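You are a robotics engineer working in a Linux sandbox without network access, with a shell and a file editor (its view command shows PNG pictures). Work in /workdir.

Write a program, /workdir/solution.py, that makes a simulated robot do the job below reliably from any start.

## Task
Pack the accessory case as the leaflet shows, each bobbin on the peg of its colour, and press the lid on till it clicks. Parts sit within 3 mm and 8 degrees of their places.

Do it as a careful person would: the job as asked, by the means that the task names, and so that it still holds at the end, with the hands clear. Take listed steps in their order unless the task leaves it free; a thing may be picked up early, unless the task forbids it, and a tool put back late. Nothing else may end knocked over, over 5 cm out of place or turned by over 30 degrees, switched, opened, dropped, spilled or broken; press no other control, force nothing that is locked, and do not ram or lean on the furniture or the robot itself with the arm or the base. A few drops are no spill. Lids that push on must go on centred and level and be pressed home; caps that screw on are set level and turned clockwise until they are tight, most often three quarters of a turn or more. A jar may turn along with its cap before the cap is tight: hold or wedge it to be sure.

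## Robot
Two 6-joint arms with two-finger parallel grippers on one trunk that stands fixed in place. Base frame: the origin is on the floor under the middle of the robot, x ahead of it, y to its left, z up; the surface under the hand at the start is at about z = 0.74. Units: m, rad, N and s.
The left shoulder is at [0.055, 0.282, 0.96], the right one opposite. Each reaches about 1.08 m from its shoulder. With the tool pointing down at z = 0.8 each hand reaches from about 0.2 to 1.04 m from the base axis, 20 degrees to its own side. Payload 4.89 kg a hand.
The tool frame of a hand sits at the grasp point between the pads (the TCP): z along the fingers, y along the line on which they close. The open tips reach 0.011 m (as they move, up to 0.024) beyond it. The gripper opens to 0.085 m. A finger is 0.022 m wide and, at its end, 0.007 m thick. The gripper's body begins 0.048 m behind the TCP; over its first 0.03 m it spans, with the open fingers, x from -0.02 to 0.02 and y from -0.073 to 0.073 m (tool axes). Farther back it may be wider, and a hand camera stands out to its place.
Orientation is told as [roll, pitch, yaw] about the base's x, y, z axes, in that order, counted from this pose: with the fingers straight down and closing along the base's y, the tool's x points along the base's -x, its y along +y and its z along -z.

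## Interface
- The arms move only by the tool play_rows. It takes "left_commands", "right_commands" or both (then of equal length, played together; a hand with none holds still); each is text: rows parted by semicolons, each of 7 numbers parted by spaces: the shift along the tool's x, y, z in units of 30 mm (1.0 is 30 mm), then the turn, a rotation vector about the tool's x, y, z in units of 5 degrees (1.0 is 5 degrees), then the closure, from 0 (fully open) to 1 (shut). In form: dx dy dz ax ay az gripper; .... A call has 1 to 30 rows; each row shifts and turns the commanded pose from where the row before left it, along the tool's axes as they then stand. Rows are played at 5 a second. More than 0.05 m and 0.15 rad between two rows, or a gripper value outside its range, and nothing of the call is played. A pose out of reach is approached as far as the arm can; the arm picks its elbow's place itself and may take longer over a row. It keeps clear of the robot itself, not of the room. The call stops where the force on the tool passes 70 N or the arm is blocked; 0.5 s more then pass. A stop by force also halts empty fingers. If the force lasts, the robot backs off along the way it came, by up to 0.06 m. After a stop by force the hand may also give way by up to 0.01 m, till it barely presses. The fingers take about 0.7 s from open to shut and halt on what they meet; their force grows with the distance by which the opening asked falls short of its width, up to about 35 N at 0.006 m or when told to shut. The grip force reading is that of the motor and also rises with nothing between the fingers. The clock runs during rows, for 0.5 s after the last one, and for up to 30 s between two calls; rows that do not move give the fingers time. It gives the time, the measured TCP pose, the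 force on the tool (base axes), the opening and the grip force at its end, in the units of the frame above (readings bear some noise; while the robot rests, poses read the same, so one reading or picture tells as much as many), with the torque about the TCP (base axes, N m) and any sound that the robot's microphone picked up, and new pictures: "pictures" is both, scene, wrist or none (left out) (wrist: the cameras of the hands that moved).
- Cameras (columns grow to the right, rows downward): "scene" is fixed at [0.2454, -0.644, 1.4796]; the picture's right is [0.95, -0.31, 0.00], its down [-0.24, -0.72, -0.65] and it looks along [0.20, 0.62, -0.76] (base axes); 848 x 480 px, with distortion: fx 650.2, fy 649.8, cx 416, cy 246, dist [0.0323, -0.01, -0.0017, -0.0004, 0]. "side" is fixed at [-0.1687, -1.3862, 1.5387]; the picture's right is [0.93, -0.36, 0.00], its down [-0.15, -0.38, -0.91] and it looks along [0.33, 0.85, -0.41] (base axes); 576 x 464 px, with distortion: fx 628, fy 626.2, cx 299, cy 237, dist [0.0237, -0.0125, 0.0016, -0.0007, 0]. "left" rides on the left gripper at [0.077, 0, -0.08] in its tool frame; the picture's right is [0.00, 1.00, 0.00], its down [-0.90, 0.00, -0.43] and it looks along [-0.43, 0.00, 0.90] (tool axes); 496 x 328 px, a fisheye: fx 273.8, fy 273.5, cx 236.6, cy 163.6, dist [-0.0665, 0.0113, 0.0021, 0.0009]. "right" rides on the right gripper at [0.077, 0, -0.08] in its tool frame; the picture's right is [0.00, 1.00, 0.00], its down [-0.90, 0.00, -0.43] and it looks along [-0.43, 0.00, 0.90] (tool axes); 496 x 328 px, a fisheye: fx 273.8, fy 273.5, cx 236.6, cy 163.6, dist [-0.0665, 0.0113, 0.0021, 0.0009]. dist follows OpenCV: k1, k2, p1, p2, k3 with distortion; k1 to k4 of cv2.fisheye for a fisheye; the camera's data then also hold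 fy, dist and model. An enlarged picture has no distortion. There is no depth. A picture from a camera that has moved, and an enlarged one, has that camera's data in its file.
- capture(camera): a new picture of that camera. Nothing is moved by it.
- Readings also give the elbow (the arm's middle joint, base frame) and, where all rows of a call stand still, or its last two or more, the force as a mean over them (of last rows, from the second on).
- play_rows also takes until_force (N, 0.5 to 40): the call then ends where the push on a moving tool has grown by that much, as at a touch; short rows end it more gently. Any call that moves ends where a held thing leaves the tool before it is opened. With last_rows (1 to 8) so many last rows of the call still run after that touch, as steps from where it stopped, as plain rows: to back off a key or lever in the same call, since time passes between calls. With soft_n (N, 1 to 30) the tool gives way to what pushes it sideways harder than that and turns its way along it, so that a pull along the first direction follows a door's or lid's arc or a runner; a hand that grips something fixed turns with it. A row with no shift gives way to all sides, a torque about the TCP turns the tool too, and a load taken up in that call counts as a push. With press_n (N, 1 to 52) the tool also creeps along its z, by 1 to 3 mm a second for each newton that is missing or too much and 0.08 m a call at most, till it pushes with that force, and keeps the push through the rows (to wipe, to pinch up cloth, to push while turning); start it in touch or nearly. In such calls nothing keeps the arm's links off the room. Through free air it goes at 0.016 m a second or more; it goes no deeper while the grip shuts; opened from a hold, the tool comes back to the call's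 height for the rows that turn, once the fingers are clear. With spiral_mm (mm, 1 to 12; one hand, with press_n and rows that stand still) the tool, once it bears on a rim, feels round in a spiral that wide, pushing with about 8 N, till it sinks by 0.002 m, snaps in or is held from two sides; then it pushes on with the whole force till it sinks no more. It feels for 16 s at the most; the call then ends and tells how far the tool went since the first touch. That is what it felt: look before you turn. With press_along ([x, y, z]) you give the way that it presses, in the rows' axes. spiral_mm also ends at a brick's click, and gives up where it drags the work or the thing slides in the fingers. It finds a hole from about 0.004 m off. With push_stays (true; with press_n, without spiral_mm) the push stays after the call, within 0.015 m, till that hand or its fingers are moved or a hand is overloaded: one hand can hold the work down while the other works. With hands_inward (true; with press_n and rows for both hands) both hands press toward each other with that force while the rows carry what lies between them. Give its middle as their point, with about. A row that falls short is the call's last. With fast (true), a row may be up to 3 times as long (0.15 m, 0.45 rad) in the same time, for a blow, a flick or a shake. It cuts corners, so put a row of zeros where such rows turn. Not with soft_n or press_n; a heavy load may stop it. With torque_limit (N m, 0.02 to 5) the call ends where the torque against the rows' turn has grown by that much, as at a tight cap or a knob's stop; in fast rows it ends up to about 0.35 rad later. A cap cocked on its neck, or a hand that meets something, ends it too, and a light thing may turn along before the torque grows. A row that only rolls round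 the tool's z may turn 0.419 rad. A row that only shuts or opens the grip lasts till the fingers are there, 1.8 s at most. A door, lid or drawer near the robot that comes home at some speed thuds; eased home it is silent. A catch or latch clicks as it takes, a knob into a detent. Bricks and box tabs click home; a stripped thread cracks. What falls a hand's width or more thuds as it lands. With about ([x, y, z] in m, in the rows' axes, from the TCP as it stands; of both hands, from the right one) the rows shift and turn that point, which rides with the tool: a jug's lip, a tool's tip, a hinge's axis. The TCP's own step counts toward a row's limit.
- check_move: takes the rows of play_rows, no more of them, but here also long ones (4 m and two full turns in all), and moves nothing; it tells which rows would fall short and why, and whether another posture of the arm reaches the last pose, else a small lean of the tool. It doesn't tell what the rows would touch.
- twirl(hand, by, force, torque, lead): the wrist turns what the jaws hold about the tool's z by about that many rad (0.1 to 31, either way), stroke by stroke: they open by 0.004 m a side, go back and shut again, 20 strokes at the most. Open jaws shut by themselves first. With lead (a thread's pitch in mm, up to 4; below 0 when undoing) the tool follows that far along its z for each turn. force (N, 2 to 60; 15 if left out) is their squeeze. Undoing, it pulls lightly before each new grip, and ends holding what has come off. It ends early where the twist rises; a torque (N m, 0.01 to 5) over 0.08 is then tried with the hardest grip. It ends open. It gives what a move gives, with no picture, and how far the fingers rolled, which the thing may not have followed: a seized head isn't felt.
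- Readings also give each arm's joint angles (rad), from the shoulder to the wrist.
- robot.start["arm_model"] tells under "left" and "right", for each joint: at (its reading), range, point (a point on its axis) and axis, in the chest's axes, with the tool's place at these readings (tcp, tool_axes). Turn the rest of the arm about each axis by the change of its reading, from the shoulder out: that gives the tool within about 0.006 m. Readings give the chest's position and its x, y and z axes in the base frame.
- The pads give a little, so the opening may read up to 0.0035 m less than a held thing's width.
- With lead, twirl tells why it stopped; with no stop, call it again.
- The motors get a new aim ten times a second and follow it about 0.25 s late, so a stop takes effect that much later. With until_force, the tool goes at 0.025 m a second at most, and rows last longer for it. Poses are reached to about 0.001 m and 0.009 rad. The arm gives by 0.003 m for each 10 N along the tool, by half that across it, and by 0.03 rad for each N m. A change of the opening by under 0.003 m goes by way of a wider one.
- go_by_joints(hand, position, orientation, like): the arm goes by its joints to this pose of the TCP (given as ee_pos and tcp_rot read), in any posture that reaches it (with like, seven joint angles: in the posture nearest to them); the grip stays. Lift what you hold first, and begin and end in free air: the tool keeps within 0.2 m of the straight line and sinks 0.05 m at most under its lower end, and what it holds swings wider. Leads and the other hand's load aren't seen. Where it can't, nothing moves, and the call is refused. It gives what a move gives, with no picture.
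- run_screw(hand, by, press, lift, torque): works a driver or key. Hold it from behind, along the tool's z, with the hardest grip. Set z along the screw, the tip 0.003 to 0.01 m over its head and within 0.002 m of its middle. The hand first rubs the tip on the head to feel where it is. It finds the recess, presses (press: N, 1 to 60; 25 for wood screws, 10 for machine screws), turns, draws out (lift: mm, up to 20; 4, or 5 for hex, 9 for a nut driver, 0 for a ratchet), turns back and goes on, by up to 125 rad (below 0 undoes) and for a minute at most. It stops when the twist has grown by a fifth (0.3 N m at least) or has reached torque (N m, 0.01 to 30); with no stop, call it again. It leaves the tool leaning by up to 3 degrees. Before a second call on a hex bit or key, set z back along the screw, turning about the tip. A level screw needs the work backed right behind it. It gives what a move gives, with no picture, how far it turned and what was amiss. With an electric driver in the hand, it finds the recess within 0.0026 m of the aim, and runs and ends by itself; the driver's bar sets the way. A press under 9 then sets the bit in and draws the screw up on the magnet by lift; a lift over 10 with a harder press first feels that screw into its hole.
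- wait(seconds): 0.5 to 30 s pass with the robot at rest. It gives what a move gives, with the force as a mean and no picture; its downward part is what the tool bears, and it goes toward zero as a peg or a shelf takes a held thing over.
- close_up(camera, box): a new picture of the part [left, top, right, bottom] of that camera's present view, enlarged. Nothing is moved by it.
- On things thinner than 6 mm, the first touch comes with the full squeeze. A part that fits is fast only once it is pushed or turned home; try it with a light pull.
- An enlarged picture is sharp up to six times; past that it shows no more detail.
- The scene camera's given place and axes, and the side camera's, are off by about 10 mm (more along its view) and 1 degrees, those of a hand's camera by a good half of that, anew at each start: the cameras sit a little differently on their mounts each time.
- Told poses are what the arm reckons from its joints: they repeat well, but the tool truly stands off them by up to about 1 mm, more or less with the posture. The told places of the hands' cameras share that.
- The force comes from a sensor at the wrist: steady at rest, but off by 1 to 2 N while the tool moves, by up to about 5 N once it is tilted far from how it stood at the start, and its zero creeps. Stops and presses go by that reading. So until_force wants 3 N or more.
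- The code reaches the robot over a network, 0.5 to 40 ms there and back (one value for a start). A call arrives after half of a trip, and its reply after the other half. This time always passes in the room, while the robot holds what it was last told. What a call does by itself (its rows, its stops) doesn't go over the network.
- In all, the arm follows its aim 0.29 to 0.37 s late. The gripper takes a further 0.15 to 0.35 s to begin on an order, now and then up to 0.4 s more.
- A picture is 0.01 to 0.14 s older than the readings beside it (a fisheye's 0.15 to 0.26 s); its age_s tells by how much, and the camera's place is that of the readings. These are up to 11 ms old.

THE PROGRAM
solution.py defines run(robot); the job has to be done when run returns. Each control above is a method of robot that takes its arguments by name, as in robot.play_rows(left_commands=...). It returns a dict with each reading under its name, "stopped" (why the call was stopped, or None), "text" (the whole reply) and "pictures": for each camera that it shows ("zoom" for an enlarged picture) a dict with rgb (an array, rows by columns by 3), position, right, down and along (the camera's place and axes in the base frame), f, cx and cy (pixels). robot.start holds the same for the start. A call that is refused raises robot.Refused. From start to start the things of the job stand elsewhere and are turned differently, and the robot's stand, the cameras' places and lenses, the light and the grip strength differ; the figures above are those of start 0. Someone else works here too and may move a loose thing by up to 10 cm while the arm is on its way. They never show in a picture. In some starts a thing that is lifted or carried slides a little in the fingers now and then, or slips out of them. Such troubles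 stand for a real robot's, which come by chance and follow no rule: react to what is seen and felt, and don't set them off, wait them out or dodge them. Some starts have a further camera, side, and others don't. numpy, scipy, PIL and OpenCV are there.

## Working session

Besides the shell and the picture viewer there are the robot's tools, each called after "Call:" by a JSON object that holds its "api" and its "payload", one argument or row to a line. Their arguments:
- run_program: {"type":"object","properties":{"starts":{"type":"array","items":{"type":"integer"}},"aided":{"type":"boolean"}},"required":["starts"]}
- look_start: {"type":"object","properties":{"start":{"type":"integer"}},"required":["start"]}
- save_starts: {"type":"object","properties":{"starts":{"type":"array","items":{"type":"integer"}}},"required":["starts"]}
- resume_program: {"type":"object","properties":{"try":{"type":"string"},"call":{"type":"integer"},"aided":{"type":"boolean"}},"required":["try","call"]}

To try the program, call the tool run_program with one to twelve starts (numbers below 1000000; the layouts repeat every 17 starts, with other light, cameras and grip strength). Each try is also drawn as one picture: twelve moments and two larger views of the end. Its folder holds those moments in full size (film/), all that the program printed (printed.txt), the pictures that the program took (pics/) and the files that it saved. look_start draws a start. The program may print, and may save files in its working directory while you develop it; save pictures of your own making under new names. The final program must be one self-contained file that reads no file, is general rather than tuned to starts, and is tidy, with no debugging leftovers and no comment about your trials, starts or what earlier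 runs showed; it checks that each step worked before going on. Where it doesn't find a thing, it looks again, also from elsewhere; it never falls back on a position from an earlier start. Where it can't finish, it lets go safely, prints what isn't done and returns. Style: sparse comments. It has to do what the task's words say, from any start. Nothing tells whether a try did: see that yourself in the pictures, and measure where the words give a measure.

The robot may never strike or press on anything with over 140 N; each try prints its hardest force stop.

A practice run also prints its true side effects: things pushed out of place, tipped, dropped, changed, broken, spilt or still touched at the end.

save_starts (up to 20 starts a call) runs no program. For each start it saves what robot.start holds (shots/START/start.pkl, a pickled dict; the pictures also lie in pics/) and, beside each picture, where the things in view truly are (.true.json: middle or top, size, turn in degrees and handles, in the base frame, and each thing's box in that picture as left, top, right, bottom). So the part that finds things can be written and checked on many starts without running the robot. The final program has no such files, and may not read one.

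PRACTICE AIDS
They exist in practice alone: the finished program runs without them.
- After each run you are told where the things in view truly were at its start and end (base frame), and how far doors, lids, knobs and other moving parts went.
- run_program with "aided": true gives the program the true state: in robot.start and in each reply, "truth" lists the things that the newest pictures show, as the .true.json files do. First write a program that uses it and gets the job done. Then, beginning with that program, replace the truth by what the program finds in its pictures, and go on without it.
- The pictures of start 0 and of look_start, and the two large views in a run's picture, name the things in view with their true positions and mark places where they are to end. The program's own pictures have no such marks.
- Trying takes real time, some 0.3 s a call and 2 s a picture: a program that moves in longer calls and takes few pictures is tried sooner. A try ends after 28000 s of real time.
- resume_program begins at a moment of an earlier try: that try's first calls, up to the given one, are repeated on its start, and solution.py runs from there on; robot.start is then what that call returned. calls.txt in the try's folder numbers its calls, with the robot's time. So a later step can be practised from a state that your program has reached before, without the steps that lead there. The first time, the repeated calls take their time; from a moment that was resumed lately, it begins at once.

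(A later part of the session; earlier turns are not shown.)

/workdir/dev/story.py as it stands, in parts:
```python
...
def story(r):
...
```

View /workdir/view/gaps1.png

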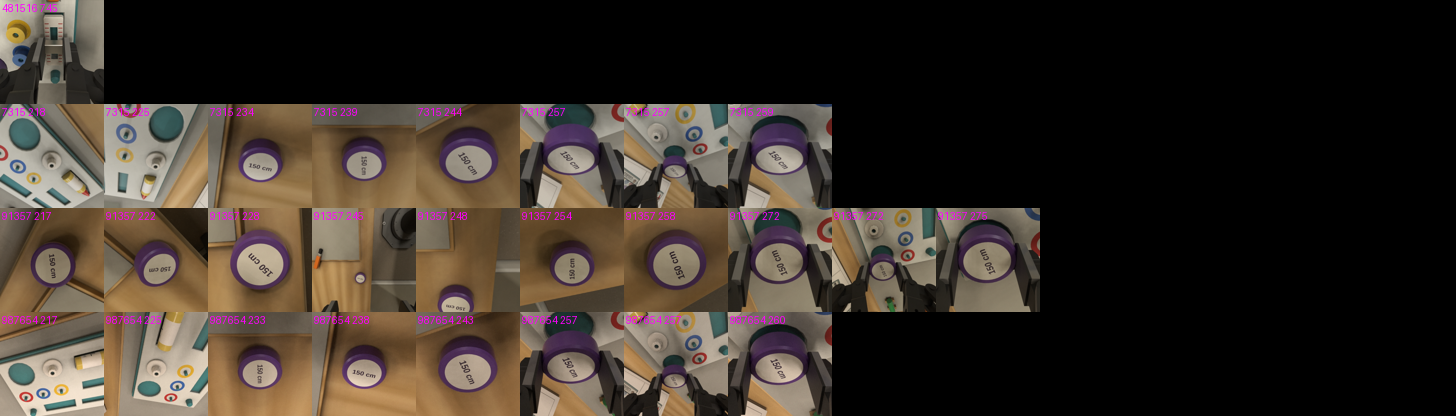

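```bash
cd /workdir && ls runs | tail -5; d=$(ls -d runs/*020*/*91357* runs/020*91357* 2>/dev/null | head -3); echo "$d"; find runs -maxdepth 2 -name '*91357*' | head
```

```text
020_start481516
020_start700021
020_start7315
020_start91357
020_start987654
runs/020_start91357
runs/020_start91357
```

```bash
cd /workdir && cat dev/story.py | head -50; grep -n "open(\|pickle\|truth\|np.load\|imread" solution.py | head
```

```text
# from the pictures of a try without log: where the hand camera was, in order
import sys,glob,json,numpy as np
def story(r):
    s=int(r.split('start')[-1]);c=None
    for f in glob.glob(f'shots/{s%17}/pics/*.true.json'):
        for t in json.load(open(f))['things']:
            if t['name']=='accessory case': c=np.array([*t['centre'][:2],0.768])
    times=[float(l.split()[1]) for l in open(r+'/calls.txt') if l.rstrip().endswith('close_up')]
    out=[]
    for f,t in zip(sorted(glob.glob(r+'/pics/*_zoom.json'),key=lambda f:int(f.split('/')[-1].split('_')[0])),times):
        j=json.load(open(f));out.append((f[:-4]+'png',t,(np.array(j['position'])-c)*1e3,j))
    return out
if __name__=='__main__':
    from PIL import Image,ImageDraw
    r=glob.glob('runs/%s'%sys.argv[1])[0];S=[e for e in story(r) if float(sys.argv[2])<=e[1]<=float(sys.argv[3])]
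    n=190;cols=7;M=Image.new('RGB',(cols*n,-(-len(S)//cols)*n))
    for k,(f,t,p,j) in enumerate(S):
        im=Image.open(f).convert('RGB');im.thumbnail((n,n));ImageDraw.Draw(im).text((2,2),'%.0f'%t,fill=(255,0,255));M.paste(im,(k%cols*n,k//cols*n))
    M.save('view/a.png');print(len(S))
```

```bash
cd /workdir && ls runs/020_start91357 runs/020_start91357/film; awk '$2>=212 && $2<=280' runs/020_start91357/calls.txt | cut -c1-170; python - <<'E'
import sys; sys.path.insert(0,'dev')
from story import story
for f,t,p,j in story('runs/020_start91357'):
    if 212<=t<=280: print(round(t), f.split('/')[-1], p.round(0))
E
```

```text
runs/020_start91357:
calls.txt
film
film.png
pics
printed.txt
solution.py

runs/020_start91357/film:
00_0s.png
01_26s.png
02_59s.png
03_106s.png
04_135s.png
05_172s.png
06_217s.png
07_272s.png
08_342s.png
09_455s.png
10_562s.png
11_692s.png
120 212.3 s check_move
121 216.6 s play_rows
122 216.6 s close_up
123 216.8 s check_move
124 222.2 s play_rows
125 222.2 s close_up
126 223.5 s check_move
127 227.5 s play_rows
128 227.5 s close_up
129 228.8 s play_rows
130 231.6 s play_rows
131 234.1 s play_rows
132 235.7 s play_rows
133 237.3 s play_rows
134 238.6 s play_rows
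135 241.0 s play_rows
136 241.1 s check_move
137 244.7 s play_rows
138 244.7 s close_up
139 244.8 s check_move
140 248.1 s play_rows
141 248.1 s close_up
142 249.6 s check_move
143 254.2 s play_rows
144 254.2 s close_up
145 255.3 s check_move
146 258.5 s play_rows
147 258.5 s close_up
148 259.8 s play_rows
149 262.6 s play_rows
150 265.1 s play_rows
151 267.3 s play_rows
152 267.5 s check_move
153 267.5 s check_move
154 271.9 s play_rows
155 271.9 s close_up
156 272.0 s close_up
157 274.8 s play_rows
158 274.8 s close_up
159 274.8 s close_up
160 276.2 s play_rows
161 278.5 s play_rows
162 279.9 s play_rows
217 147_zoom.png [-251.  407.  157.]
222 150_zoom.png [-280.  260.  157.]
228 153_zoom.png [-259.  295.  166.]
245 165_zoom.png [-215.  246.  301.]
248 168_zoom.png [-216.  227.  158.]
254 172_zoom.png [-104.  347.  151.]
258 175_zoom.png [-130.  334.  151.]
272 184_zoom.png [ 24.  -3. 136.]
272 185_zoom.png [ 24.  -3. 136.]
275 187_zoom.png [ 25.  -3. 113.]
275 188_zoom.png [ 25.  -3. 113.]
```

```bash
cd /workdir && python -m py_compile solution.py && echo compiled && cmp solution.py runs/020_start91357/solution.py && cmp solution.py runs/019_start101/solution.py && echo same-as-tested; grep -n "^import\|^from\|print(" solution.py; echo ---; grep -n "#" solution.py | cut -c1-170 | head -80; cat runs/019_*/printed.txt runs/020_*/printed.txt | wc -c
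```

```text
compiled
same-as-tested
7:import contextlib
8:import copy
9:import itertools
10:from collections import namedtuple
11:from functools import cache, cached_property
13:import cv2
14:import numpy as np
15:from scipy.optimize import least_squares
16:from scipy.spatial import ConvexHull
17:from scipy.spatial.transform import Rotation
1763:        print(f'Not in place: {", ".join(job.undone())} ({reason})')
---
29:# ---------------------------------------------------------------- poses and shapes
182:# ---------------------------------------------------------------- pictures and model fitting
184:# Hue from, hue to, least saturation, after white balance.
423:# ---------------------------------------------------------------- the things of the job
670:# ---------------------------------------------------------------- what stands where
783:# ---------------------------------------------------------------- finding things
998:# ---------------------------------------------------------------- an arm and its camera
1280:# ---------------------------------------------------------------- choosing how to hold and carry
1400:# ---------------------------------------------------------------- the job
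0
```

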